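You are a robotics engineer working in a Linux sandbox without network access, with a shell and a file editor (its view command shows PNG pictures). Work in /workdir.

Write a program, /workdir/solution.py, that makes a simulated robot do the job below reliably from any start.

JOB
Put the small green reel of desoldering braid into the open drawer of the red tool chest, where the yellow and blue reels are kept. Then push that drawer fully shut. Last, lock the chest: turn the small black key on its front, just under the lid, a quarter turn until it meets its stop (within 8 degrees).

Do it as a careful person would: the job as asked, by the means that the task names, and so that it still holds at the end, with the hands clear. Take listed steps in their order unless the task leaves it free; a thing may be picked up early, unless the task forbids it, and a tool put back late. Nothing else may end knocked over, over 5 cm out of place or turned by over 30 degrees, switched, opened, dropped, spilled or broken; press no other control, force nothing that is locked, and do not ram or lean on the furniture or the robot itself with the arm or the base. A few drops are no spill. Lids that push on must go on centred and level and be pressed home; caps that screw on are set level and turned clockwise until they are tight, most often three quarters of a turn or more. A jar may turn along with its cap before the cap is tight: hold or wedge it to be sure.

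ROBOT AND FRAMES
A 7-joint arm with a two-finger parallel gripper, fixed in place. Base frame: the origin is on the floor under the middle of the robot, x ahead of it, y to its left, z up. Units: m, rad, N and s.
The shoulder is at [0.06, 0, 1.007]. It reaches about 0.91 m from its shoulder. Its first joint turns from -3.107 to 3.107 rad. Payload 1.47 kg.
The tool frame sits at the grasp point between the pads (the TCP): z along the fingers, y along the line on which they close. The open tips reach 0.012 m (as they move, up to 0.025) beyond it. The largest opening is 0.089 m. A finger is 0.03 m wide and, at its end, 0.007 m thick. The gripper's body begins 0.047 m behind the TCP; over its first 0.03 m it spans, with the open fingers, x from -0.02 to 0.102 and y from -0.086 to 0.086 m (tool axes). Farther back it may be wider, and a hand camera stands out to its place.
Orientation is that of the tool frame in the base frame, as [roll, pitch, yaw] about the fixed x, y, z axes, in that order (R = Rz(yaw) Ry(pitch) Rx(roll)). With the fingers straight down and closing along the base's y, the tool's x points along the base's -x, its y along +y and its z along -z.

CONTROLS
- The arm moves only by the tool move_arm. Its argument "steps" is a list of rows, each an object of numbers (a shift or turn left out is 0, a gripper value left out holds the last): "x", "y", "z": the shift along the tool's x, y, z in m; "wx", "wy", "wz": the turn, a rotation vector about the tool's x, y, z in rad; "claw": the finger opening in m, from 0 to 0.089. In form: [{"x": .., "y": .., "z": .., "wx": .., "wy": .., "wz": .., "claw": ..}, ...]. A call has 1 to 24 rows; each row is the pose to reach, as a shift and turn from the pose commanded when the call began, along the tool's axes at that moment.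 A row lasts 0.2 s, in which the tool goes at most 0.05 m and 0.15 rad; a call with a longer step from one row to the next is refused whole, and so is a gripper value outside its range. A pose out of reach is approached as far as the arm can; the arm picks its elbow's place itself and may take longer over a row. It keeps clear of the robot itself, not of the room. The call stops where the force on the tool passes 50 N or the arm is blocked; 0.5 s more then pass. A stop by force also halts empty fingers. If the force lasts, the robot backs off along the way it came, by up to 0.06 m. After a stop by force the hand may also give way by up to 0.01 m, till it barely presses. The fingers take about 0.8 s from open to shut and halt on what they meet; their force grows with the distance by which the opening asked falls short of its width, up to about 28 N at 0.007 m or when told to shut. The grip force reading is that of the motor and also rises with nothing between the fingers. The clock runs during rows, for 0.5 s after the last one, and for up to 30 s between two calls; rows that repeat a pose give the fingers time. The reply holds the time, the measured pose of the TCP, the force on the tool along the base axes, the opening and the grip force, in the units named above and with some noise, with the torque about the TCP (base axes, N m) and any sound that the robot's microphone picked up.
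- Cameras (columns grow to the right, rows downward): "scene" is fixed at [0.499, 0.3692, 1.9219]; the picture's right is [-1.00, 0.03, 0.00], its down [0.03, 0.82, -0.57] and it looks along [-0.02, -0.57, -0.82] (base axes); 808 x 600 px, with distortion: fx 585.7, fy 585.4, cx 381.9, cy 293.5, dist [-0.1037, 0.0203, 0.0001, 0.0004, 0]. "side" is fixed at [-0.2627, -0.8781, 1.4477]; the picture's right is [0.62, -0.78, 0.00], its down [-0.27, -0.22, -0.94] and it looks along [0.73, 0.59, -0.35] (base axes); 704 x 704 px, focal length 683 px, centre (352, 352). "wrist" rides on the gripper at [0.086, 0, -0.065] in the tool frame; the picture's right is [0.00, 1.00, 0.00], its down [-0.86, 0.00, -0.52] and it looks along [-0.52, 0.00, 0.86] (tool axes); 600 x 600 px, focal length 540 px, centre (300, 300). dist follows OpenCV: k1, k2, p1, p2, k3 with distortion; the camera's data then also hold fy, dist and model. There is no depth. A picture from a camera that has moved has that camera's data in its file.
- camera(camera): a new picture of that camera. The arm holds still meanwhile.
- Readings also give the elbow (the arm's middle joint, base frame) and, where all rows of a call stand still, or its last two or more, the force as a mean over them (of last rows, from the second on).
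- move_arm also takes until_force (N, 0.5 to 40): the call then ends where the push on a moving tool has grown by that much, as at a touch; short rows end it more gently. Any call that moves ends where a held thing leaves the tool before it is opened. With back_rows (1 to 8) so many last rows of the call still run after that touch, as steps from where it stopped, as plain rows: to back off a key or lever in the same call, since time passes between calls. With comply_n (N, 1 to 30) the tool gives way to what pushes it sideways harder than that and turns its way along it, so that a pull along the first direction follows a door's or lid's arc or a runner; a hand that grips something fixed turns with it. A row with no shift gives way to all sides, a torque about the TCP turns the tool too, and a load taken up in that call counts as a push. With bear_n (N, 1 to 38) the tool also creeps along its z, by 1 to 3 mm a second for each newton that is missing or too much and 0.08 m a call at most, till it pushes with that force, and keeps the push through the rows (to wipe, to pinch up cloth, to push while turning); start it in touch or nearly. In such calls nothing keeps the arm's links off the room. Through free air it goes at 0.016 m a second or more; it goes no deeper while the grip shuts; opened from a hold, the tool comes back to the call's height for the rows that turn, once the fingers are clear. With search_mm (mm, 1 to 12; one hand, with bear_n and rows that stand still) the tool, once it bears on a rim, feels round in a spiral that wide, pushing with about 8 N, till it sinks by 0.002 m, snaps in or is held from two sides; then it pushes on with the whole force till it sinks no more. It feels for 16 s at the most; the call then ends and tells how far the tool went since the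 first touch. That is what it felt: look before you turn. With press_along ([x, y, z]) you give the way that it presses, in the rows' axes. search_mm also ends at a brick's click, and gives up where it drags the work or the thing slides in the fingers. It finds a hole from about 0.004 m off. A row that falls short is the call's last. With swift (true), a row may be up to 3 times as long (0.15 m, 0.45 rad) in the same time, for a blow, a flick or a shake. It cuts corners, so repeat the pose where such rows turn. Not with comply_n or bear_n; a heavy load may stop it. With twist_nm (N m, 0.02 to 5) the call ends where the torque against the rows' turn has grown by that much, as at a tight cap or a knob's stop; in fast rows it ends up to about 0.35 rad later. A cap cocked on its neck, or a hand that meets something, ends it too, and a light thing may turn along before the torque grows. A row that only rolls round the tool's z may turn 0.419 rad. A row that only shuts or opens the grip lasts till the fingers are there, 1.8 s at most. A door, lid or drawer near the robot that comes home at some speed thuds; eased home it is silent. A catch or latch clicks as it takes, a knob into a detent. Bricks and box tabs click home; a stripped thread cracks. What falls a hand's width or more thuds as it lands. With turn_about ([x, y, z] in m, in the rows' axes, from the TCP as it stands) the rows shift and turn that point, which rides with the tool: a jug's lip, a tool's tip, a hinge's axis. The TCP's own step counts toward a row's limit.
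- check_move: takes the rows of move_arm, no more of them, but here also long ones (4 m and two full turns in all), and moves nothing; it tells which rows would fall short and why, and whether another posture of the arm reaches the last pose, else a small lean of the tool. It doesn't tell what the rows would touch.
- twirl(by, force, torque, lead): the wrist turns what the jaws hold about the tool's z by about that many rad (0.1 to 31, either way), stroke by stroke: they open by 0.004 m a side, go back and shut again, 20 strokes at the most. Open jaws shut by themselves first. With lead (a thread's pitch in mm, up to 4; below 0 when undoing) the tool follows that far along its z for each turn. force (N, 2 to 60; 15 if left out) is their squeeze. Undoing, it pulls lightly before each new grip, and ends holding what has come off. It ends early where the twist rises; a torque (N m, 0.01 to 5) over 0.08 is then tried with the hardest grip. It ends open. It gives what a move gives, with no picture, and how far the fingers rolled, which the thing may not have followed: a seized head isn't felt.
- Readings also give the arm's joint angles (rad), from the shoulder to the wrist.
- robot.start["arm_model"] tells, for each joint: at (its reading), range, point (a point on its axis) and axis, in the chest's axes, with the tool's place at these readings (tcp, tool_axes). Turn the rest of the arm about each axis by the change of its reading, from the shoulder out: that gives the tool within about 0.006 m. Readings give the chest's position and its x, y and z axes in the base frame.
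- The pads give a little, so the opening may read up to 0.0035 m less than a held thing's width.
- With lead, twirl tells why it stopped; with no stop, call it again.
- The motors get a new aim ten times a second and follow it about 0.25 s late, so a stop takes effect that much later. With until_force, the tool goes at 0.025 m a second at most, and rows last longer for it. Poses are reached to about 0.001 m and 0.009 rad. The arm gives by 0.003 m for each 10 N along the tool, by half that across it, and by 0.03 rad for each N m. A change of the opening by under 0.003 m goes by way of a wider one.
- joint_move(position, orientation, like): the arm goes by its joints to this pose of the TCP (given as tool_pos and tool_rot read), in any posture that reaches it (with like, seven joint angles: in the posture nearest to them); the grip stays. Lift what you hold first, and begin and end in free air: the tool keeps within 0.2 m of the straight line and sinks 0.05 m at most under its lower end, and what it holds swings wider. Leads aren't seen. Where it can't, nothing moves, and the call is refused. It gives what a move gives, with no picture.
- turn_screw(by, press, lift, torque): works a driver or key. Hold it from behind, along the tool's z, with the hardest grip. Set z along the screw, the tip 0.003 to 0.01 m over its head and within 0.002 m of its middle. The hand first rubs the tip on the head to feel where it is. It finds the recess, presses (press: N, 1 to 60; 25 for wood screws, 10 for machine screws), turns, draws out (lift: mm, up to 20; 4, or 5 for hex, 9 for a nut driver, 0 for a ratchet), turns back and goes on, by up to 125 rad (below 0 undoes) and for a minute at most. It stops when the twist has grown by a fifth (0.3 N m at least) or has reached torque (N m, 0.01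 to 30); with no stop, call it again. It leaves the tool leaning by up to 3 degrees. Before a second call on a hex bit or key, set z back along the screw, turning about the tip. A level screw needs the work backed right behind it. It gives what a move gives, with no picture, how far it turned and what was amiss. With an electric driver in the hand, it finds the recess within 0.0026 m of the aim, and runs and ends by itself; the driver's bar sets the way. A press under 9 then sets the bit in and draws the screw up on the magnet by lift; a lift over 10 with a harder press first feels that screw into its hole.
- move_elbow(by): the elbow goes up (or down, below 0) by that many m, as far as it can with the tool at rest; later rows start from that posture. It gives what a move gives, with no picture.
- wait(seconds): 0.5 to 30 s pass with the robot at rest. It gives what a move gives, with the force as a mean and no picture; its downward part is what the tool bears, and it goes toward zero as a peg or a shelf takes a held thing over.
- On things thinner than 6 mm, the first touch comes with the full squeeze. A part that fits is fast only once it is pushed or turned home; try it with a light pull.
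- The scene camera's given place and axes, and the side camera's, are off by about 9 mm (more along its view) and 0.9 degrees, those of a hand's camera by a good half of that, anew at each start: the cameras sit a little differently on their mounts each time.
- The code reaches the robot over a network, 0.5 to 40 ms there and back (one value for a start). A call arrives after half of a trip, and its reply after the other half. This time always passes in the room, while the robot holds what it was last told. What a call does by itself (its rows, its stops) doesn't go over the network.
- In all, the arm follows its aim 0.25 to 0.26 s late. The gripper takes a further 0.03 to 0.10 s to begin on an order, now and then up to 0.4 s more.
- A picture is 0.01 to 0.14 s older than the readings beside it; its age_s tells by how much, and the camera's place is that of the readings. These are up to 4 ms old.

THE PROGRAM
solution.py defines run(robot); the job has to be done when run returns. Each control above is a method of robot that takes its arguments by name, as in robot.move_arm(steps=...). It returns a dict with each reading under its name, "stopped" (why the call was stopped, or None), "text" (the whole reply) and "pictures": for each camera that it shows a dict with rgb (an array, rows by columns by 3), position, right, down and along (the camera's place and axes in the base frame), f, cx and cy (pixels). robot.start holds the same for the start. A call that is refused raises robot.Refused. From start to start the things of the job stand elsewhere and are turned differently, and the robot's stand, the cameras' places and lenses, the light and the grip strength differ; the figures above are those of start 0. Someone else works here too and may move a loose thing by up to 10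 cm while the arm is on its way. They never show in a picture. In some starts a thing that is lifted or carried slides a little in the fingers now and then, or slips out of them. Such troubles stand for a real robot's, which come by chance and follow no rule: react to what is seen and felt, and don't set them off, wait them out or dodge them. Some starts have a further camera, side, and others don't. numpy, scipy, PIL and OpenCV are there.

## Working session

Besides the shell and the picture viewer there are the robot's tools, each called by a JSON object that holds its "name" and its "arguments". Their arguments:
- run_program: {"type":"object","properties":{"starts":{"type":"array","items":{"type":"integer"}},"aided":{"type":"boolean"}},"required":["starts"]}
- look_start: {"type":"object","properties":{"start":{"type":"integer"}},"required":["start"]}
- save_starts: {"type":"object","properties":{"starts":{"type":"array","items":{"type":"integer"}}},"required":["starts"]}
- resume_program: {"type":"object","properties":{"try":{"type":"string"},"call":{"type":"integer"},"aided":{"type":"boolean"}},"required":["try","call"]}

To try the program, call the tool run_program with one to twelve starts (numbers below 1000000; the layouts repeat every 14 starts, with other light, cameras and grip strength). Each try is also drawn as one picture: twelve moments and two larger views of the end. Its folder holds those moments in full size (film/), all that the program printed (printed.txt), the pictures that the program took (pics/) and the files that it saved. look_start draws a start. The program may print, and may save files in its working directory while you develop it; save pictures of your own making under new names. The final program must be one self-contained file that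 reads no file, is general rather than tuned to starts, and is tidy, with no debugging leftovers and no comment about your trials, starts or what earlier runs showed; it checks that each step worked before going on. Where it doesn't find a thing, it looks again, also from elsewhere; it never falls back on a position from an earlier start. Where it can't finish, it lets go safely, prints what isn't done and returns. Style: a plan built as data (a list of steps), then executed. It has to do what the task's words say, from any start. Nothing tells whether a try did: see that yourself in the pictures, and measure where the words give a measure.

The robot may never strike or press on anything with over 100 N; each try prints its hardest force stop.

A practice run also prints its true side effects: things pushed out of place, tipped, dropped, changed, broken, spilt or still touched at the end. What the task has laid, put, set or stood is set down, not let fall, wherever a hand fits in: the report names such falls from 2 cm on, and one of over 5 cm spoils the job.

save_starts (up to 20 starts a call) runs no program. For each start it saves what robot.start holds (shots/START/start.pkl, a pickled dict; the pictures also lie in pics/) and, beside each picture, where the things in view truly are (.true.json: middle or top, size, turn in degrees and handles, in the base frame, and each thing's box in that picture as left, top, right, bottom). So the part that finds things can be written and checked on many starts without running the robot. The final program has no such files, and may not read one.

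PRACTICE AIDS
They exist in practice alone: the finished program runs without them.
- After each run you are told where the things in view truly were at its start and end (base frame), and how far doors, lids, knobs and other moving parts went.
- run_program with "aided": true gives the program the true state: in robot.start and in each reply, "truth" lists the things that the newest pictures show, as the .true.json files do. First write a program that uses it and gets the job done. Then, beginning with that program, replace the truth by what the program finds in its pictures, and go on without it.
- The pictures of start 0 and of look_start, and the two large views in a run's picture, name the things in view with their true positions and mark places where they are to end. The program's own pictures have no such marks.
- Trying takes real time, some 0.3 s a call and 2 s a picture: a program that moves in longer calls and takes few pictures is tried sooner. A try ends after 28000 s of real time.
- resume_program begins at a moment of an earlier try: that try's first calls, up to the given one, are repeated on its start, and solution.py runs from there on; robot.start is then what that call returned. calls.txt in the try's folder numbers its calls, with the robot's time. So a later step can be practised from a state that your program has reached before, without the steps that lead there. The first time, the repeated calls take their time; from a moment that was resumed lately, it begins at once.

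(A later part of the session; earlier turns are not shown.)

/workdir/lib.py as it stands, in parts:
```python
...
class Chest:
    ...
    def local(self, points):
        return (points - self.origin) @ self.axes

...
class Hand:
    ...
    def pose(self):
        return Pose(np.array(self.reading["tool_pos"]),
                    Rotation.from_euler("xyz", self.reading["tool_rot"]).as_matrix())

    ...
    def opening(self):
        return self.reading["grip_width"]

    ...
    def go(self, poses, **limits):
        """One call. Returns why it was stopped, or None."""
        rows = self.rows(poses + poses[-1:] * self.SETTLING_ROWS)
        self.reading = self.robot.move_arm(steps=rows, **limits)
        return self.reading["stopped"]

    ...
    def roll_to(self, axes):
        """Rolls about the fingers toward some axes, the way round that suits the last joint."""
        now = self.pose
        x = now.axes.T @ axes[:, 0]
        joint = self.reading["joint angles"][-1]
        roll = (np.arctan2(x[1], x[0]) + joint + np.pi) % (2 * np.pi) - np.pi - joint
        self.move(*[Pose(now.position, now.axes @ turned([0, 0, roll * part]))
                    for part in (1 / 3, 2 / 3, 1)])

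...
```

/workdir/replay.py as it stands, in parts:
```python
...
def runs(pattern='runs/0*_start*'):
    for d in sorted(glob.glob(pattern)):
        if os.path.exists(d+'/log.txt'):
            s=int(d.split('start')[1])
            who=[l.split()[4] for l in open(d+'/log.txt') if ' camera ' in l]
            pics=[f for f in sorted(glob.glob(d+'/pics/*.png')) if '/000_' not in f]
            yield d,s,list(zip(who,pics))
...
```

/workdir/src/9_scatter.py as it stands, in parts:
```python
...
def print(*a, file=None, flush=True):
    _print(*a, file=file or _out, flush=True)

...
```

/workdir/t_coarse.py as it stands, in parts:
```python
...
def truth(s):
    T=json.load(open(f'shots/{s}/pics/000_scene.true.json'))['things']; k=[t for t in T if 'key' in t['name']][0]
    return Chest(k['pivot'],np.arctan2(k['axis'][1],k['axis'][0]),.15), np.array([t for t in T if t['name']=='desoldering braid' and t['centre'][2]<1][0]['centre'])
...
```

```bash
cd /workdir && python3 - <<'E'
import re,ast,numpy as np
from t_coarse import truth
def show(d,s,lo,hi):
    tc,_=truth(s%14)
    for l in open(d+'/log.txt'):
        if l.startswith('   TEXT'):
            if lo<=n<=hi: print(l.strip()[:260])
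            continue
        m=re.match(r'(\d+) ',l)
        if not m: continue
        n=int(m.group(1))
        if lo<=n<=hi and ' move_arm ' in l and 'grip<' not in l:
            r=ast.literal_eval(l[l.rindex("{'clock"):]); who=l.split('} ')[1].split(' ')[0].split('<')[2:4]
            print(n,re.search(r"steps': (\d+)",l).group(1),'<'.join(who),r['clock'],tc.local(np.array(r['tool_pos'])).round(3).tolist(),r['grip_width'],np.round(r['joint angles'],1).tolist(),(r.get('stopped') or '')[11:60])
open('t_show.py','w').write('')
import pickle
L=[l for l in open('runs/024_start200/log.txt')]
k=[i for i,l in enumerate(L) if 'TEXT' in l]
print(len(L),k[:10])
show('runs/024_start200',200,235,335)
E
```

```text
358 [249, 275, 280, 306, 332, 337]
240 7 move<travel 262.8 [-0.153, -0.185, -0.255] 0.0601 [-2.4, -0.4, 2.6, 1.6, -2.4, -0.9, 2.0] 
242 5 move<pick_reel 264.4 [-0.133, -0.18, -0.288] 0.0601 [-2.4, -0.5, 2.6, 1.6, -2.3, -0.9, 1.9] 
244 21 pick_reel< 268.4 [-0.132, -0.178, -0.305] 0.0601 [-2.4, -0.5, 2.6, 1.6, -2.3, -0.9, 1.9] row 17: the force on the tool changed by as much 
245 3 move<pick_reel 269.6 [-0.132, -0.179, -0.303] 0.0601 [-2.4, -0.5, 2.6, 1.6, -2.3, -0.9, 1.9] 
247 4 carry<pick_reel 272.6 [-0.148, -0.182, -0.257] 0.0439 [-2.4, -0.4, 2.5, 1.6, -2.3, -1.0, 1.9] 
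249 11 carry<carry_reel 275.4 [-0.142, -0.207, -0.052] 0.0439 [-2.5, -0.7, 2.2, 0.5, -2.3, -1.6, 2.9] 
TEXT n: row 9 (row 9: joint 6 at its end (1 is at the shoulder); short by 0.011 m and 0.017 rad)
251 8 lay_reel_aside<let_go 277.8 [-0.144, -0.203, -0.263] 0.0439 [-2.2, -0.4, 2.3, 1.6, -2.3, -0.9, 2.2] 
252 24 lay_reel_aside<let_go 282.7 [-0.145, -0.203, -0.303] 0.0439 [-2.2, -0.5, 2.4, 1.7, -2.3, -0.8, 2.1] row 22: the force on the tool changed by as much 
254 5 let_go< 285.2 [-0.162, -0.203, -0.256] 0.0537 [-2.1, -0.4, 2.2, 1.7, -2.3, -0.9, 2.1] 
257 6 move<travel 288.1 [-0.181, -0.194, -0.125] 0.0887 [-1.8, -0.4, 1.8, 1.4, -2.5, -1.1, 2.7] 
262 6 move<travel 291.2 [-0.164, -0.197, -0.257] 0.0593 [-1.8, -0.5, 1.9, 1.8, -2.4, -0.8, 2.5] 
264 5 move<pick_reel 292.8 [-0.146, -0.203, -0.287] 0.0593 [-1.9, -0.5, 2.0, 1.8, -2.2, -0.8, 2.4] 
266 22 pick_reel< 297.2 [-0.144, -0.202, -0.305] 0.0593 [-1.9, -0.5, 2.0, 1.8, -2.2, -0.7, 2.4] row 19: the force on the tool changed by as much 
267 3 move<pick_reel 298.3 [-0.146, -0.204, -0.303] 0.0593 [-1.9, -0.5, 2.0, 1.8, -2.2, -0.7, 2.4] 
269 4 carry<pick_reel 301.3 [-0.16, -0.197, -0.259] 0.0434 [-1.8, -0.5, 1.9, 1.7, -2.3, -0.8, 2.5] 
271 11 carry<carry_reel 304.1 [-0.147, -0.206, -0.046] 0.0434 [-2.5, -0.7, 2.0, 0.5, -2.1, -1.6, 2.8] 
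TEXT n: row 9 (row 9: joint 6 at its end (1 is at the shoulder); short by 0.005 m and 0.0 rad)
272 18 carry<carry_reel 305.6 [-0.131, -0.159, -0.046] 0.0434 [-2.3, -0.8, 1.9, 0.4, -2.1, -1.6, 2.9] 
TEXT n: row 5 (row 5: joint 6 at its end (1 is at the shoulder); short by 0.012 m and 0.0 rad)
274 8 lay_reel_aside<let_go 308.0 [-0.145, -0.205, -0.262] 0.0434 [-2.0, -0.6, 2.0, 1.7, -2.1, -1.0, 2.0] 
275 24 lay_reel_aside<let_go 312.8 [-0.144, -0.206, -0.303] 0.0434 [-2.1, -0.6, 2.1, 1.8, -2.0, -0.9, 1.9] row 22: the force on the tool changed by as much 
277 5 let_go< 315.3 [-0.161, -0.205, -0.256] 0.0547 [-2.0, -0.5, 2.0, 1.7, -2.1, -1.0, 2.0] 
280 6 move<travel 318.3 [-0.18, -0.194, -0.124] 0.0888 [-1.7, -0.5, 1.6, 1.4, -2.4, -1.2, 2.6] 
285 6 move<travel 321.4 [-0.164, -0.199, -0.257] 0.06 [-1.7, -0.5, 1.8, 1.8, -2.2, -0.9, 2.4] 
287 5 move<pick_reel 323.0 [-0.143, -0.207, -0.288] 0.06 [-1.8, -0.6, 1.9, 1.7, -2.1, -0.8, 2.4] 
289 21 pick_reel< 327.3 [-0.141, -0.206, -0.305] 0.06 [-1.9, -0.6, 2.0, 1.8, -2.1, -0.8, 2.3] row 18: the force on the tool changed by as much 
290 3 move<pick_reel 328.4 [-0.143, -0.206, -0.303] 0.06 [-1.9, -0.6, 1.9, 1.8, -2.1, -0.8, 2.3] 
292 4 carry<pick_reel 331.4 [-0.162, -0.202, -0.256] 0.0441 [-1.8, -0.5, 1.8, 1.8, -2.2, -0.9, 2.4] 
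294 11 carry<carry_reel 334.1 [-0.142, -0.203, -0.05] 0.0441 [-2.4, -0.8, 1.9, 0.5, -2.0, -1.6, 2.8] 
TEXT n: row 9 (row 9: joint 6 at its end (1 is at the shoulder); short by 0.008 m and 0.017 rad)
296 8 lay_reel_aside<let_go 336.4 [-0.143, -0.205, -0.264] 0.0441 [-2.0, -0.6, 2.0, 1.7, -2.1, -1.0, 2.0] 
297 24 lay_reel_aside<let_go 341.4 [-0.144, -0.205, -0.303] 0.0441 [-2.0, -0.6, 2.1, 1.8, -2.0, -0.9, 1.9] row 22: the force on the tool changed by as much 
299 5 let_go< 343.9 [-0.162, -0.206, -0.256] 0.0537 [-2.0, -0.5, 1.9, 1.7, -2.1, -1.0, 2.0] 
302 6 move<travel 346.8 [-0.179, -0.194, -0.126] 0.089 [-1.7, -0.5, 1.6, 1.4, -2.3, -1.2, 2.6] 
307 6 move<travel 349.9 [-0.162, -0.198, -0.256] 0.0598 [-1.7, -0.6, 1.8, 1.8, -2.2, -0.9, 2.4] 
309 5 move<pick_reel 351.6 [-0.145, -0.205, -0.288] 0.0598 [-1.8, -0.6, 1.9, 1.8, -2.1, -0.8, 2.3] 
311 21 pick_reel< 355.4 [-0.144, -0.205, -0.305] 0.0598 [-1.9, -0.6, 1.9, 1.8, -2.1, -0.8, 2.3] row 16: the force on the tool changed by as much 
312 3 move<pick_reel 356.6 [-0.144, -0.205, -0.303] 0.0598 [-1.8, -0.6, 1.9, 1.8, -2.1, -0.8, 2.3] 
314 4 carry<pick_reel 359.6 [-0.16, -0.201, -0.256] 0.0446 [-1.7, -0.6, 1.8, 1.8, -2.2, -0.9, 2.4] 
316 11 carry<carry_reel 362.3 [-0.146, -0.206, -0.048] 0.0446 [-2.5, -0.8, 1.9, 0.5, -2.0, -1.7, 2.8] 
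TEXT n: row 9 (row 9: joint 6 at its end (1 is at the shoulder); short by 0.007 m and 0.0 rad)
317 18 carry<carry_reel 364.1 [-0.128, -0.149, -0.049] 0.0446 [-2.3, -0.8, 1.8, 0.5, -2.1, -1.6, 2.9] 
TEXT n: row 6 (row 6: joint 6 at its end (1 is at the shoulder); short by 0.013 m and 0.0 rad)
323 24 lay_reel_aside<let_go 369.6 [-0.126, -0.149, -0.092] 0.0446 [-1.9, -0.7, 1.7, 1.0, -2.2, -1.4, 2.7] 
324 24 lay_reel_aside<let_go 372.6 [-0.129, -0.15, -0.112] 0.0446 [-1.9, -0.7, 1.7, 1.2, -2.2, -1.3, 2.7] row 12: the force on the tool changed by as much 
328 6 move<travel 380.6 [-0.202, -0.165, -0.115] 0.0872 [-1.0, -0.3, 1.1, 1.8, -2.3, -0.9, 2.4] row 5: the force on the tool passed its limit at 
331 5 move<travel 382.4 [-0.208, -0.162, -0.108] 0.0881 [-1.0, -0.4, 1.0, 1.9, -2.3, -0.9, 2.4] row 3: the force on the tool passed its limit at 
334 5 move<travel 384.3 [-0.213, -0.162, -0.106] 0.0881 [-0.9, -0.4, 0.9, 1.9, -2.2, -0.9, 2.4] row 3: the force on the tool passed its limit at 
```

```bash
cd /workdir && ls && cat build.sh && wc -l src/* && cat src/1_head.py
```

```text
base.py
build.sh
e0.npy
final_candidate_1.py
kin.py
lg.sh
lib.py
mont.py
off.py
pics
pr.sh
replay.py
runs
shots
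solution.py
src
start0
t6.py
t_coarse.py
t_col.py
t_cover.py
t_fine.py
t_key.py
t_key2.py
t_lock.py
t_over.py
t_routes.py
t_show.py
t_size.py
v
#!/bin/bash
cd /workdir; cat src/1_head.py src/2_vision.py src/3_hand.py src/4_job.py > solution.py; cp solution.py lib.py; python3 -c "import lib"
if [ "$1" = debug ]; then cat src/9_debug.py >> solution.py; fi
  226 src/1_head.py
  303 src/2_vision.py
   90 src/3_hand.py
  473 src/4_job.py
   41 src/9_closings.py
   32 src/9_debug.py
   42 src/9_force.py
   24 src/9_force_drop.py
   14 src/9_force_key.py
   46 src/9_scatter.py
 1291 total
"""Put the green braid reel into the open drawer of the red tool chest, shut it and lock it.

The fixed cameras tell roughly where the chest and the reel are. The hand camera, whose mount
is calibrated on the chest, tells exactly. Every contact is made slowly and ended by force.
"""
import copy
import itertools
from collections import Counter, namedtuple

import cv2
import numpy as np
from scipy.optimize import least_squares
from scipy.spatial import cKDTree
from scipy.spatial.transform import Rotation
from scipy.stats import siegelslopes

UP = np.array([0.0, 0.0, 1.0])
BENCH_HEIGHT = 0.90  # a first guess; the hand camera measures it

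# The chest in its own frame, from the middle of the lock: u inward, v to the left, w up.
# Boxes are (lowest corner, highest corner).
BODY = ((0.0, -0.387, -0.331), (0.290, 0.207, 0.069))
PULLS = ((-0.019, -0.370, -0.272), (0.0, 0.190, -0.028))
LID_LIP = ((-0.012, -0.140, 0.018), (0.0, -0.040, 0.030))
KEY = ((-0.037, -0.003, -0.013), (0.0, 0.003, 0.013))
KEY_BOW = ((-0.035, -0.0018, -0.0107), (-0.0155, 0.0018, 0.0107))
COLLAR_RADIUS, COLLAR_U = 0.0095, -0.003
DRAWER_V, DRAWER_WALL = (-0.0805, 0.1805), 0.0085
DRAWER_UNDERSIDE, DRAWER_FLOOR, DRAWER_RIM = -0.128, -0.117, -0.080
# With the drawer shut: the face of its pull, its red rim and the inside of its front.
PULL_U, RIM_U, INSIDE_U = -0.018, 0.0055, 0.0165
PULL_W = -0.088

REEL_RADIUS, REEL_HEIGHT = 0.023, 0.011
REEL_COLOUR_RADIUS = 0.0219  # of the patch that it shows, whose rim is in shade

# The hand, in the tool frame.
CAMERA_PLACE = np.array([0.086, 0.0, -0.065])
CAMERA_AXIS = np.array([-0.517, 0.0, 0.856])
FINGER_HALF_WIDTH = 0.015
WIDE_OPEN, AROUND_REEL, OFF_REEL, AROUND_KEY = 0.089, 0.060, 0.054, 0.022
ON_REEL, ON_KEY = (0.040, 0.050), (0.001, 0.008)  # openings that mean a good hold
STILL_ON_REEL = (0.008, 0.050)  # a reel that has slid down hangs by its narrower top
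HOVER_HEIGHT, HOVER_BACK = 0.016, 0.035  # the way off a reel: up, then back along the fingers
OFF_KEY_U = -0.085  # where the TCP stands to look at the key
ON_KEY_U = -0.014   # where the finger tips stand to hold it
LEAST_GAP = 0.004   # between the hand and the chest
SHOULDER, REACH = np.array([0.06, 0.0, 1.007]), 0.97

Pose = namedtuple("Pose", "position axes")
Reel = namedtuple("Reel", "centre direction distance misfit")


class Setback(Exception):
    """A step did not work out."""


def require(condition, reason):
    if not condition:
        raise Setback(reason)


# ---------------------------------------------------------------- geometry

def unit(vectors):
    return vectors / np.linalg.norm(vectors, axis=-1, keepdims=True)


def heading(yaw):
    return np.array([np.cos(yaw), np.sin(yaw), 0.0])


def bearing(point):
    """Yaw of the line from the shoulder to a point."""
    return np.arctan2(point[1] - SHOULDER[1], point[0] - SHOULDER[0])


def turned(rotvec):
    return Rotation.from_rotvec(rotvec).as_matrix()


def turn_between(axes, other):
    """Rotation vector from one orientation to another, along the first one's axes."""
    return Rotation.from_matrix(axes.T @ other).as_rotvec()


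def facing(yaw, tilt, roll=0.0):
    """Tool axes with the fingers raised from straight down toward yaw and the camera on top.

    yaw is in rad; tilt and roll (about the fingers) are in degrees.
    """
    sin, cos = np.sin(np.radians(tilt)), np.cos(np.radians(tilt))
    z = sin * heading(yaw) - cos * UP
    x = cos * heading(yaw) + sin * UP
    return np.column_stack([x, np.cross(z, x), z]) @ turned([0, 0, np.radians(roll)])


def shifted(pose, shift):
    return Pose(pose.position + shift, pose.axes)


def drawn_back(pose, distance):
    return shifted(pose, -distance * pose.axes[:, 2])


def between(start, end, step, turn):
    """Poses on the straight way from start (left out) to end, at most step and turn apart."""
    shift, rotvec = end.position - start.position, turn_between(start.axes, end.axes)
    count = int(np.ceil(max(np.linalg.norm(shift) / step, np.linalg.norm(rotvec) / turn, 1)))
    return [Pose(start.position + part * shift, start.axes @ turned(part * rotvec))
            for part in np.arange(1, count + 1) / count]


def box_corners(box):
    return np.array(list(itertools.product(*zip(*box))))


def tip_reach(opening):
    """How far the finger tips stand beyond the TCP."""
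    return np.interp(opening, [0, 0.03, 0.046, 0.06, 0.075, 0.089],
                     [0.0244, 0.0250, 0.0235, 0.0213, 0.0174, 0.0123])


def hand_shape(opening):
    """The hand and wrist as spheres in the tool frame: rows of x, y, z, radius."""
    tip, inner = tip_reach(opening), opening / 2
    spheres = [(*CAMERA_PLACE, 0.022), (0.06, 0, -0.10, 0.012), (-0.045, 0, -0.122, 0.03)]
    spheres += [(0, 0, z, 0.05) for z in (-0.16, -0.20, -0.24, -0.27)]
    for side in (-1, 1):
        spheres += [(0, side * (inner + 0.026), tip - 0.068, 0.018),
                    (0, side * 0.03, -0.072, 0.027), (0, side * 0.02, -0.11, 0.036)]
        for back, x in itertools.product(np.arange(6) * 0.01, (-1, 0, 1)):
            outer = inner + 0.007 + 0.42 * back
            spheres.append((x * FINGER_HALF_WIDTH, side * outer, tip - back, 0))
    return np.array(spheres)


def reel_in_grip():
    """Where the reel's foot belongs, in the tool frame: at the fingers' lower corners."""
    return np.array([-FINGER_HALF_WIDTH, 0, tip_reach(2 * REEL_RADIUS)])


def grip_pose(foot, yaw, tilt):
    """The tilted pose that holds a reel lying with the middle of its underside at foot."""
    axes = facing(yaw, tilt)
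    centring = 0.0002 * (tilt - 45) * heading(yaw)  # leaves as much pad before the reel as behind
    return Pose(foot + centring - axes @ reel_in_grip(), axes)


def camera_pose(target, distance, axes):
    """The pose from which the hand camera looks straight at a target."""
    return Pose(target - axes @ (CAMERA_PLACE + distance * CAMERA_AXIS), axes)


class Chest:
    """Where the tool chest stands and how far its drawer is open."""

    def __init__(self, origin, yaw, opening=0.0):
        self.origin, self.yaw, self.opening = np.array(origin), yaw, opening

    @property
    def axes(self):
        return turned([0, 0, self.yaw])

    @property
    def bench(self):
        return self.origin[2] + BODY[0][2]

    @property
    def floor(self):
        return self.origin[2] + DRAWER_FLOOR

    def point(self, u, v, w):
        return self.origin + np.stack(np.broadcast_arrays(u, v, w), -1) @ self.axes.T

    def local(self, points):
        return (points - self.origin) @ self.axes

    def over_drawer(self, points):
        u, v, _ = self.local(points).T
        return (u > -self.opening) & (u < 0.1) & (v > DRAWER_V[0]) & (v < DRAWER_V[1])

    def in_drawer(self, point):
        return self.over_drawer(point) and point[2] > self.floor

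    def solids(self):
        """Boxes that the hand keeps off: the chest, and the drawer's walls and underside."""
        right, left = DRAWER_V
        low = (-self.opening, right - DRAWER_WALL, DRAWER_UNDERSIDE)
        high = (0.0, left + DRAWER_WALL, DRAWER_RIM)
        return np.array([
            BODY, PULLS, LID_LIP, KEY,
            ((PULL_U - self.opening, *low[1:]), (INSIDE_U - self.opening, *high[1:])),
            (low, (0.0, right, DRAWER_RIM)),
            ((low[0], left, low[2]), high),
            (low, (*high[:2], DRAWER_UNDERSIDE))])

    def gap(self, points):
        """How far points are from the chest."""
        points = self.local(points)
        return np.min([np.linalg.norm(points - np.clip(points, low, high), axis=-1)
                       for low, high in self.solids()], axis=0)

    def clearance(self, poses, opening):
        """For each pose, the gap between the hand and the chest."""
        shape = hand_shape(opening)
        centres = np.array([pose.position + shape[:, :3] @ pose.axes.T for pose in poses])
        return (self.gap(centres) - shape[:, 3]).min(axis=1)

    def ways_round(self, pose, opening):
        """Shifts that take the whole hand above, before or beside the open drawer."""
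        shape = hand_shape(opening)
        centres = self.local(pose.position + shape[:, :3] @ pose.axes.T)
        front, left = (centres[:, :2] + shape[:, 3:]).max(0) + 0.02
        up = max(0.0, self.origin[2] - pose.position[2]) * UP
        back = min(0.0, PULL_U - self.opening - front) * self.axes[:, 0]
        right = min(0.0, DRAWER_V[0] - DRAWER_WALL - left) * self.axes[:, 1]
        shifts = np.unique([up, back, right, up + back], axis=0)
        return shifts[shifts.any(axis=1)]

    def hides(self, point, pose):
        """Whether the chest stands between a point and the hand camera."""
        eye = pose.position + pose.axes @ CAMERA_PLACE
        return self.gap(np.linspace(eye, point, 40)[:-6]).min() < 0.015
```

```bash
cd /workdir && cat src/3_hand.py
```

```text
# ---------------------------------------------------------------- the hand

class Hand:
    """The robot's controls in terms of poses in the base frame."""

    MOST_ROWS, SETTLING_ROWS = 24, 2

    def __init__(self, robot):
        self.robot, self.reading = robot, robot.start

    @property
    def pose(self):
        return Pose(np.array(self.reading["tool_pos"]),
                    Rotation.from_euler("xyz", self.reading["tool_rot"]).as_matrix())

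    @property
    def opening(self):
        return self.reading["grip_width"]

    def holds(self, widths):
        return widths[0] < self.opening < widths[1] and self.reading["grasp_force"] > 8

    def is_at(self, pose):
        position, axes = self.pose
        return (np.linalg.norm(pose.position - position) < 0.008
                and np.linalg.norm(turn_between(axes, pose.axes)) < 0.04)

    def rows(self, poses):
        position, axes = self.pose
        return [dict(zip(("x", "y", "z", "wx", "wy", "wz"), map(float, np.concatenate(
            [axes.T @ (pose.position - position), turn_between(axes, pose.axes)]))))
            for pose in poses]

    def reaches(self, route):
        return "would fall short" not in self.robot.check_move(steps=self.rows(route))

    def stretches(self, route, step, turn):
        """The way through the poses of a route, cut into lists of poses that fill a call each."""
        poses = [pose for start, end in zip([self.pose, *route], route)
                 for pose in between(start, end, step, turn)]
        room = self.MOST_ROWS - self.SETTLING_ROWS
        return [poses[first:first + room] for first in range(0, len(poses), room)]

    def go(self, poses, **limits):
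        """One call. Returns why it was stopped, or None."""
        rows = self.rows(poses + poses[-1:] * self.SETTLING_ROWS)
        self.reading = self.robot.move_arm(steps=rows, **limits)
        return self.reading["stopped"]

    def follow(self, route, step=0.04, turn=0.13, **limits):
        """Goes through the poses of a route. Returns why it did not get to the end, or None."""
        for poses in self.stretches(route, step, turn):
            stopped = self.go(poses, **limits)
            if stopped or not self.is_at(poses[-1]):
                return stopped or "the arm fell short"
        return None

    def move(self, *route, **pace):
        """A move through free air."""
        stopped = self.follow(route, **pace)
        require(not stopped, stopped)

    def feel(self, goal, force, step):
        """A guarded move toward a goal. Tells whether it ended at a touch."""
        way = unit(goal.position - self.pose.position)
        for poses in self.stretches([goal], step, turn=0.13):
            stopped = self.go(poses, until_force=force)
            require(not stopped or "force" in stopped, stopped)
            # A call's limit counts only what has built up within that call.
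            if stopped or -way @ self.reading["wrist_force"] > force:
                return True
            require(self.is_at(poses[-1]), "the arm fell short")
        return False

    def grip(self, opening):
        self.reading = self.robot.move_arm(steps=[{"claw": opening}])

    def roll_to(self, axes):
        """Rolls about the fingers toward some axes, the way round that suits the last joint."""
        now = self.pose
        x = now.axes.T @ axes[:, 0]
        joint = self.reading["joint angles"][-1]
        roll = (np.arctan2(x[1], x[0]) + joint + np.pi) % (2 * np.pi) - np.pi - joint
        self.move(*[Pose(now.position, now.axes @ turned([0, 0, roll * part]))
                    for part in (1 / 3, 2 / 3, 1)])

    def picture(self, camera):
        return View(self.robot.camera(camera=camera)["pictures"][camera])
```

```bash
cd /workdir && cat src/4_job.py
```

```text
# ---------------------------------------------------------------- the job

class Job:
    """The steps of the job and what they have learnt. A step that fails raises Setback."""

    def __init__(self, robot):
        self.hand = Hand(robot)
        self.fixed_views = {name: View(picture) for name, picture in robot.start["pictures"].items()
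                            if name != "wrist"}
        self.chest_sought = False
        self.calibration = self.chest = None
        self.contents = None  # points on the drawer's other reels
        self.reel = None      # where the green reel was last known to be
        self.clutter = None   # points of what lies around it
        self.tilt = None      # of the fingers that hold it
        self.spot = None      # the pose that sets it down in the drawer
        self.stuck_in_drawer = False  # it fell in, and the fingers could not get it again

    # -- getting about

    def calibrated(self, view):
        return view.mounted(self.calibration.mount) if self.calibration else view

    def look(self):
        return self.calibrated(self.hand.picture("wrist"))

    def route_to(self, goal):
        """The shortest of a few routes that keeps the hand off the chest and is in reach."""
        chest, start = self.chest, self.hand.pose
        now, then = chest.clearance([start, goal], self.hand.opening)
        if then < LEAST_GAP:
            return None
        margin = min(0.015, now - 0.001, then - 0.001)

        def detours(pose):
            shifts = chest.ways_round(pose, self.hand.opening)
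            return [[]] + [[shifted(pose, shift)] for shift in shifts]

        def length(route):
            positions = [pose.position for pose in [start] + route]
            return np.linalg.norm(np.diff(positions, axis=0), axis=1).sum() + 0.001 * len(route)

        def is_clear(route):
            poses = [pose for a, b in zip([start] + route, route)
                     for pose in between(a, b, 0.01, 0.1)]
            return chest.clearance(poses, self.hand.opening).min() >= margin

        routes = sorted((leave + arrive + [goal] for leave in detours(start)
                         for arrive in detours(goal)), key=length)
        clear = itertools.islice(filter(is_clear, routes), 5)
        return next(filter(self.hand.reaches, clear), None)

    def travel(self, *goals):
        """Goes to the first of the goals that has a route. Tells whether one had."""
        route = next(filter(None, map(self.route_to, goals)), None)
        if route:
            self.hand.move(*route)
        return bool(route)

    def chest_pose(self, u, v, w, tilt, roll=0.0):
        return Pose(self.chest.point(u, v, w), facing(self.chest.yaw, tilt, roll))

    # -- the chest

    def look_around(self):
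        """New pictures from the fixed cameras, and from the hand ahead and to both sides."""
        hand, views = self.hand, []
        for yaw in (-0.8, 0.0, 0.8):
            lookout = Pose(SHOULDER + 0.36 * heading(yaw) + 0.39 * UP, facing(yaw, 68))
            if not views:
                hand.roll_to(lookout.axes)
            if not hand.follow([lookout]):
                views.append(hand.picture("wrist"))
        return [hand.picture(name) for name in self.fixed_views] + views

    def find_chest(self):
        """Places the chest roughly: by the scene camera at first, and then by looking around."""
        again, self.chest_sought = self.chest_sought, True
        self.chest = self.calibration = None
        self.chest = fit_chest(self.look_around() if again else [self.fixed_views["scene"]])
        require(self.chest, "no red chest in sight")
        self.hand.roll_to(facing(self.chest.yaw, 0))

    def read_chest(self, view, window):
        """Adds a view's landmarks to the calibration and moves the chest to suit."""
        chest, calibration, view = self.chest, self.calibration, self.calibrated(view)
        ray = find_lock(view, chest, window)
        if ray is None:
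            return False
        calibration.see_lock(view, ray)
        for colour in ("yellow", "blue") if chest.opening else ():
            for reel in find_reels(view, colour, chest):
                if reel.misfit < 0.2 and chest.over_drawer(reel.centre):
                    calibration.see_reel(view, reel)
        require(calibration.solve() < 1.5, "the views of the chest do not agree")
        chest.origin = calibration.landmarks[0] - COLLAR_U * heading(chest.yaw)
        return True

    def read_drawer(self, views):
        """Takes the chest's yaw and the drawer's opening from the drawer's rim."""
        chest = self.chest
        rims = [find_drawer_rim(self.calibrated(view), chest) for view in views]
        rims = [chest.local(rim) for rim in rims if rim is not None]
        require(rims, "no open drawer in sight")
        slope, at_lock = np.median([np.polyfit(rim[:, 1], rim[:, 0], 1) for rim in rims], axis=0)
        chest.yaw -= np.arctan(slope)
        chest.opening = RIM_U - at_lock / np.hypot(1, slope)

    def measure_chest(self):
        """Measures the lock and the drawer from several poses, which calibrates the camera."""
        chest = self.chest
        chest.opening = 0.2  # until it is measured, keep clear of a drawer that is far out
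        for u, v in ((-0.2, 0.03), (-0.28, -0.07), (-0.24, 0.13)):
            if self.travel(self.chest_pose(u, v, 0.16, 45), self.chest_pose(u + 0.04, v, 0.18, 35)):
                views = [self.look()]
                ray = search_lock(views[0], chest)
                if ray is not None:
                    break
        else:
            raise Setback("the lock is not in sight")
        chest.origin = views[0].at_height(ray, chest.origin[2])
        self.calibration = Calibration(chest.origin)
        self.read_drawer(views)
        sighted = self.read_chest(views[0], 0.02)
        for stand in ((-0.15, 0.02, 0.06, 60, 0), (-0.15, 0.06, 0.10, 45, -55),
                      (-0.15, -0.02, 0.10, 45, 55), (-0.13, 0.02, 0.11, 35, 0)):
            if self.travel(self.chest_pose(*stand)):
                views.append(self.look())
                sighted += self.read_chest(views[-1], 0.02)
        require(sighted >= 3, "the lock was seen too seldom")
        self.read_drawer(views)
        self.contents = drawer_contents(self.calibrated(views[-1]), chest)
        require(len(self.contents), "the open drawer holds no yellow or blue reels")
        print(f"The chest's lock is at {chest.origin.round(3)} m; "
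              f"its drawer is open by {chest.opening:.3f} m.")

    # -- finding the reel

    def green_reels(self, view, misfit):
        return [reel for reel in find_reels(view, "green", self.chest)
                if reel.misfit < misfit and np.linalg.norm(reel.centre - SHOULDER) < REACH
                and reel.distance < 4 * np.linalg.norm(reel.centre - view.position)]

    def look_down_at(self, point):
        """A picture from well above a point, or None where the hand cannot get one."""
        chest = self.chest
        if chest.in_drawer(point):
            stands = [self.chest_pose(-0.14, 0.02, 0.06, tilt) for tilt in (38, 50)]
        else:
            yaws = (bearing(point), chest.yaw, chest.yaw + 0.8)
            stands = [camera_pose(point, distance, facing(yaw, tilt))
                      for distance in (0.3, 0.22) for yaw in yaws for tilt in (30, 45, 60, 80)]
            stands = [stand for stand in stands if not chest.hides(point, stand)]
        return self.look() if self.travel(*stands) else None

    def places_to_search(self):
        """Where the reel was last, then what the fixed cameras suggest, then the whole bench."""
        chest, first_time = self.chest, self.reel is None
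        if not first_time:
            yield self.reel
        for name, view in self.fixed_views.items():
            view = view if first_time else self.hand.picture(name)
            yield from (reel.centre for reel in self.green_reels(view, 0.6)[:2])
        yield chest.point(-chest.opening / 2, np.mean(DRAWER_V), DRAWER_FLOOR + REEL_HEIGHT / 2)
        for u, v in ((-0.17, -0.25), (-0.17, -0.45), (-0.17, -0.65), (0.05, -0.55), (-0.17, -0.85),
                     (-0.12, -0.05), (-0.12, 0.15)):
            yield chest.point(u, v, BODY[0][2] + REEL_HEIGHT / 2)

    def find_reel(self):
        """Looks at one place after another, following any green patch until it is in full view."""
        self.hand.grip(WIDE_OPEN)
        for place in self.places_to_search():
            for _ in range(3):
                view = self.look_down_at(place)
                reels = self.green_reels(view, 1.5) if view else []
                if not reels:
                    break
                centred = np.linalg.norm(reels[0].centre - place) < 0.06
                place = reels[0].centre
                if centred and reels[0].misfit < (0.6 if self.chest.in_drawer(place) else 0.3):
                    self.reel, self.clutter = place, clutter_around(view, place)
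                    print(f"The green reel lies at {place.round(3)} m.")
                    return
                if centred:
                    break
        raise Setback("the green reel is nowhere in sight")

    # -- moving the reel

    def approach_reel(self):
        """Lines up for the grasp in reach that leaves most room; returns its yaw and tilt."""
        chest, foot = self.chest, self.reel - REEL_HEIGHT / 2 * UP
        options = []
        for tilt, swing in itertools.product((30, 38, 46, 54, 60), range(-75, 76, 15)):
            yaw = bearing(foot) + np.radians(swing)
            grasp = grip_pose(foot, yaw, tilt)
            low = shifted(grasp, HOVER_HEIGHT * UP)
            high = drawn_back(low, HOVER_BACK)
            gap = chest.clearance([high, low, grasp], AROUND_REEL).min()
            ahead, aside, _ = ((self.clutter - foot) @ turned([0, 0, yaw])).T
            in_the_way = (np.abs(ahead - 0.005) < 0.02) & (np.abs(aside) < AROUND_REEL / 2 + 0.015)
            cost = abs(swing) + 3 * (tilt - 30) + in_the_way.sum() + 10000 * max(0, 0.015 - gap)
            if gap > LEAST_GAP:
                beyond = shifted(low, 0.015 * heading(bearing(foot)))
                options.append((cost, yaw, tilt, [high, beyond, grasp]))
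        for _, yaw, tilt, route in sorted(options, key=lambda option: option[0]):
            if self.hand.reaches(route) and self.travel(route[0]):
                return yaw, tilt
        raise Setback("the reel lies where the hand cannot grasp it")

    def sight_reel_again(self, slack):
        """Measures the reel from close by; it must still lie where it was."""
        view = self.look()
        reels = self.green_reels(view, 0.4)
        require(reels, "the reel has gone from under the hand")
        reel, before = reels[0], self.reel
        by_size = view.position + reel.distance * reel.direction
        self.reel = by_size if by_size[2] > reel.centre[2] + 0.007 else reel.centre
        require(np.linalg.norm((self.reel - before)[:2]) < slack, "the reel has moved")

    def reel_must_stay(self):
        """A reel that fell into the drawer is set down anew, unless the hand cannot get at it."""
        return self.stuck_in_drawer and self.chest.in_drawer(self.reel)

    def pick_reel(self):
        """Feels for the surface with the open fingers, shuts them on the reel and lifts it."""
        hand = self.hand
        self.stuck_in_drawer = self.chest.in_drawer(self.reel)
        hand.grip(AROUND_REEL)
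        yaw, self.tilt = self.approach_reel()

        def above_reel(height):
            return grip_pose(self.reel + (height - REEL_HEIGHT / 2) * UP, yaw, self.tilt)

        self.sight_reel_again(0.012)
        hand.move(above_reel(HOVER_HEIGHT), step=0.015)
        self.sight_reel_again(0.003)

        # The tips come forward as they shut, so they touch down first and then rise by as much.
        closing_drop = (reel_in_grip()[2] - tip_reach(AROUND_REEL)) * np.cos(np.radians(self.tilt))
        touched = hand.feel(above_reel(-closing_drop - 0.005), force=2.5, step=0.0012)
        height = hand.pose.position[2] + closing_drop - above_reel(0).position[2] if touched else 0
        require(height < 0.006, "a finger came down on something")
        hand.move(above_reel(height + 0.0006))
        hand.grip(0.0)
        if not hand.holds(ON_REEL):
            hand.grip(AROUND_REEL)
            raise Setback("the fingers missed the reel")
        self.stuck_in_drawer = False
        lifted = above_reel(HOVER_HEIGHT)
        if self.chest.in_drawer(self.reel):
            self.carry(lifted)
        else:
            self.carry(lifted, drawn_back(lifted, HOVER_BACK))

    def under_hand(self):
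        """Where a reel would lie that came straight down from the fingers."""
        chest, (position, axes) = self.chest, self.hand.pose
        surface = chest.floor if chest.in_drawer(position) else chest.bench
        return np.append((position + axes @ reel_in_grip())[:2], surface + REEL_HEIGHT / 2)

    def carry(self, *route, **pace):
        """Moves with the reel in hand. If it slips out, notes where it will have landed."""
        stopped = self.hand.follow(route, **pace)
        if not self.hand.holds(STILL_ON_REEL):
            self.reel = self.under_hand()
            raise Setback("the reel slipped out of the fingers")
        require(not stopped, stopped)

    def choose_spot(self):
        """The pose that sets the reel on the drawer's floor with most room all round."""
        chest = self.chest
        front = INSIDE_U - chest.opening
        places = np.mgrid[front + 0.03:-0.03:0.005,
                          DRAWER_V[0] + 0.04:DRAWER_V[1] - 0.04:0.005].reshape(2, -1).T
        require(len(places), "the drawer is not open far enough")
        feet = chest.point(*places.T, DRAWER_FLOOR)
        others = cKDTree(self.contents[:, :2])
        beside_reel = np.minimum(others.query(feet[:, :2])[0], places[:, 0] - front) - REEL_RADIUS
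        fingers = hand_shape(OFF_REEL)
        fingers = fingers[fingers[:, 2] > 0, :3]
        best = (0.005, None)
        for swing in (0, -15, 15, -30, 30):
            poses = [grip_pose(foot, chest.yaw + np.radians(swing), self.tilt) for foot in feet]
            tips = np.array([pose.position + fingers @ pose.axes.T for pose in poses])
            gaps = [chest.clearance([shifted(pose, height * UP) for pose in poses], OFF_REEL)
                    for height in (0, 0.025, 0.05)]
            room = np.min(gaps + [beside_reel, others.query(tips[..., :2])[0].min(1)], axis=0)
            best = max(best, (room.max() - abs(swing) * 1e-4, poses[room.argmax()]),
                       key=lambda scored: scored[0])
        require(best[1], "the drawer has no room for the reel as it is held")
        return best[1]

    def beside_drawer(self):
        """The pose that holds the reel just over the bench, to the right of the open drawer."""
        foot = self.chest.point(-0.14, DRAWER_V[0] - 0.125, BODY[0][2] + 0.04)
        return grip_pose(foot, self.chest.yaw, self.tilt)

    def carry_reel(self):
        """Carries the reel low over the bench, up beside the drawer and slowly over its wall."""
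        self.spot = self.choose_spot()
        over_spot = shifted(self.spot, (DRAWER_RIM - DRAWER_FLOOR + 0.01) * UP)
        low = self.beside_drawer()
        high = Pose(np.append(low.position[:2], over_spot.position[2]), over_spot.axes)
        first, *rest = [over_spot] if self.chest.in_drawer(self.reel) else [low, high]
        route = self.route_to(first)
        require(route, "there is no way to the drawer")
        self.carry(*route, *rest)
        self.carry(over_spot, step=0.012)

    def set_reel_down(self):
        """Lowers the reel until it touches, and only then opens the fingers."""
        hand, spot = self.hand, self.spot
        self.reel = self.under_hand()
        touched = (hand.feel(shifted(spot, HOVER_HEIGHT * UP), force=2.5, step=0.003)
                   or hand.feel(shifted(spot, -0.008 * UP), force=2.5, step=0.0012))
        require(hand.holds(STILL_ON_REEL), "the reel slipped out of the fingers")
        require(touched and hand.pose.position[2] < spot.position[2] + HOVER_HEIGHT,
                "the reel did not come down on the drawer's floor")
        hand.grip(OFF_REEL)
        hand.move(shifted(spot, 0.05 * UP), step=0.02)

    def check_reel_stowed(self):
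        self.hand.grip(AROUND_REEL)
        view = self.look_down_at(self.reel)
        reels = self.green_reels(view, 0.6) if view else []
        require(reels and self.chest.in_drawer(reels[0].centre), "the reel is not in the drawer")
        print("The green reel lies in the drawer.")

    # -- the drawer

    def shut_drawer(self):
        """Pushes on the drawer's pull with the shut finger tips and eases it home."""
        hand, chest = self.hand, self.chest
        corner = np.array([FINGER_HALF_WIDTH, 0, tip_reach(0)])

        def pushing(opening, rise=0.0):
            # The fingers level out as they near the chest, so that the camera stays behind them.
            axes = facing(chest.yaw, np.interp(opening, [0.04, 0.15], [55, 38]))
            tip = chest.point(PULL_U - opening, np.mean(DRAWER_V), PULL_W + rise)
            return Pose(tip - axes @ corner, axes)

        hand.grip(0.0)
        ready = chest.opening + 0.015
        require(self.travel(pushing(ready, rise=0.05)), "there is no way to the drawer's front")
        hand.move(pushing(ready), step=0.02)
        for opening, force, step in ((0.04, 8, 0.005), (0.006, 8, 0.005), (-0.01, 6, 0.0003)):
            stuck = opening < ready and hand.feel(pushing(opening), force, step)
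            if stuck:
                break
        left = PULL_U - chest.local(hand.pose.position + hand.pose.axes @ corner)[0]
        chest.opening = max(left, 0.0)
        hand.move(pushing(chest.opening + 0.03))
        require(stuck and left < 0.004, f"the drawer is not home ({left:.3f} m to go)")
        chest.opening = 0.0
        print("The drawer is shut.")

    # -- the key

    def face_key(self, u, roll):
        return self.chest_pose(u, 0, 0, 90, roll)

    def key_roll(self):
        return np.degrees(turn_between(self.face_key(0, 0).axes, self.hand.pose.axes)[2])

    def take_key(self):
        """Sights the lock all through the turn, which centres the roll on it, and grips the key."""
        hand, chest = self.hand, self.chest
        hand.grip(AROUND_KEY)
        views, sighted = [], 0
        for roll in (90, 45, 0):
            require(self.travel(self.face_key(OFF_KEY_U, roll)), "there is no way to the key")
            views.append(self.look())
            sighted += self.read_chest(views[-1], 0.012)
        require(sighted >= 2, "the lock is not in sight")
        angle = key_angle([self.calibrated(view) for view in views], chest)
        angle = 0 if abs(angle) < 8 else min(angle, 90)
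        hand.move(self.face_key(-0.07, angle))
        on_key = self.face_key(ON_KEY_U - tip_reach(0), angle)
        require(not hand.feel(on_key, force=3, step=0.003), "a finger met the key end on")
        hand.move(on_key)
        hand.grip(0.0)
        require(hand.holds(ON_KEY), "the fingers missed the key")

    def turn_key(self):
        """Turns clockwise, slowly at the end, until the key's stop twists back."""
        hand = self.hand
        u = self.chest.local(hand.pose.position)[0]
        if self.key_roll() < 80:
            hand.follow([self.face_key(u, 82)], turn=0.06, twist_nm=0.3)
        stopped = hand.follow([self.face_key(u, 100)], turn=0.015, twist_nm=0.2)
        require(hand.holds(ON_KEY), "the key slipped out of the fingers")
        require(stopped and "torque" in stopped, "the key met no stop")
        require(self.key_roll() > 86, f"the key sticks at {self.key_roll():.0f} degrees")

    def release_key(self):
        self.hand.grip(AROUND_KEY)
        self.hand.move(self.face_key(OFF_KEY_U, self.key_roll()), step=0.02)
        angle = key_angle([self.look()], self.chest)
        require(abs(angle - 90) <= 8, f"the key stands at {angle} degrees, not at its stop")
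        print(f"The key stands at its stop, turned by {angle} degrees.")

    def stand_clear(self):
        require(self.travel(self.chest_pose(-0.13, 0, 0.05, 70, 45), self.face_key(-0.11, 90)),
                "there is no way back")

    # -- after a setback

    def lay_reel_aside(self):
        """Lowers a reel that is still held, onto the bench beside the drawer if there is a way."""
        hand = self.hand
        hand.follow(self.route_to(self.beside_drawer()) or [])
        self.reel = self.under_hand()
        if hand.holds(STILL_ON_REEL):
            try:
                hand.feel(shifted(hand.pose, -0.35 * UP), force=2.5, step=0.002)
            except Setback as setback:
                print(f"Could not lower the reel: {setback}.")
            hand.grip(OFF_REEL)

    def let_go(self):
        """Leaves the hand empty and a little way off whatever it was at."""
        hand = self.hand
        if self.chest is None:
            return
        if hand.holds(STILL_ON_REEL):
            self.lay_reel_aside()
        if np.linalg.norm(hand.pose.position - self.chest.origin) < 0.075:
            hand.grip(AROUND_KEY)
            hand.follow([self.face_key(OFF_KEY_U, self.key_roll())], step=0.02)
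        elif hand.pose.position[2] < self.under_hand()[2] + 0.03:
            raised = shifted(hand.pose, HOVER_HEIGHT * UP)
            hand.follow([raised, drawn_back(raised, HOVER_BACK)], step=0.02)


# ---------------------------------------------------------------- the plan

# After a setback the plan goes on from the step's again_from, until the step has had its tries.
Step = namedtuple("Step", "name action again_from tries needless_if", defaults=[None])

PLAN = [
    Step("find the tool chest", Job.find_chest, Job.find_chest, 3),
    Step("measure the chest", Job.measure_chest, Job.find_chest, 3),
    Step("find the green reel", Job.find_reel, Job.find_reel, 3),
    Step("pick up the reel", Job.pick_reel, Job.find_reel, 10, Job.reel_must_stay),
    Step("carry the reel to the drawer", Job.carry_reel, Job.find_reel, 8, Job.reel_must_stay),
    Step("set the reel down there", Job.set_reel_down, Job.find_reel, 5, Job.reel_must_stay),
    Step("see that the reel lies in the drawer", Job.check_reel_stowed, Job.find_reel, 4),
    Step("push the drawer shut", Job.shut_drawer, Job.shut_drawer, 3),
    Step("take hold of the key", Job.take_key, Job.take_key, 3),
    Step("turn the key to its stop", Job.turn_key, Job.shut_drawer, 3),
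    Step("let go of the key", Job.release_key, Job.take_key, 3),
    Step("stand clear", Job.stand_clear, Job.stand_clear, 2),
]


def run(robot):
    job, setbacks, index = Job(robot), Counter(), 0
    while index < len(PLAN):
        step = PLAN[index]
        try:
            if not (step.needless_if and step.needless_if(job)):
                step.action(job)
            index += 1
        except (Setback, robot.Refused) as setback:
            print(f"Could not {step.name}: {setback}.")
            job.let_go()
            setbacks[step] += 1
            if setbacks[step] == step.tries:
                print("Not done:", "; ".join(left.name for left in PLAN[index:]))
                return
            index = [earlier.action for earlier in PLAN].index(step.again_from)
    print("Done: the reel is in the drawer, the drawer is shut and the chest is locked.")
```

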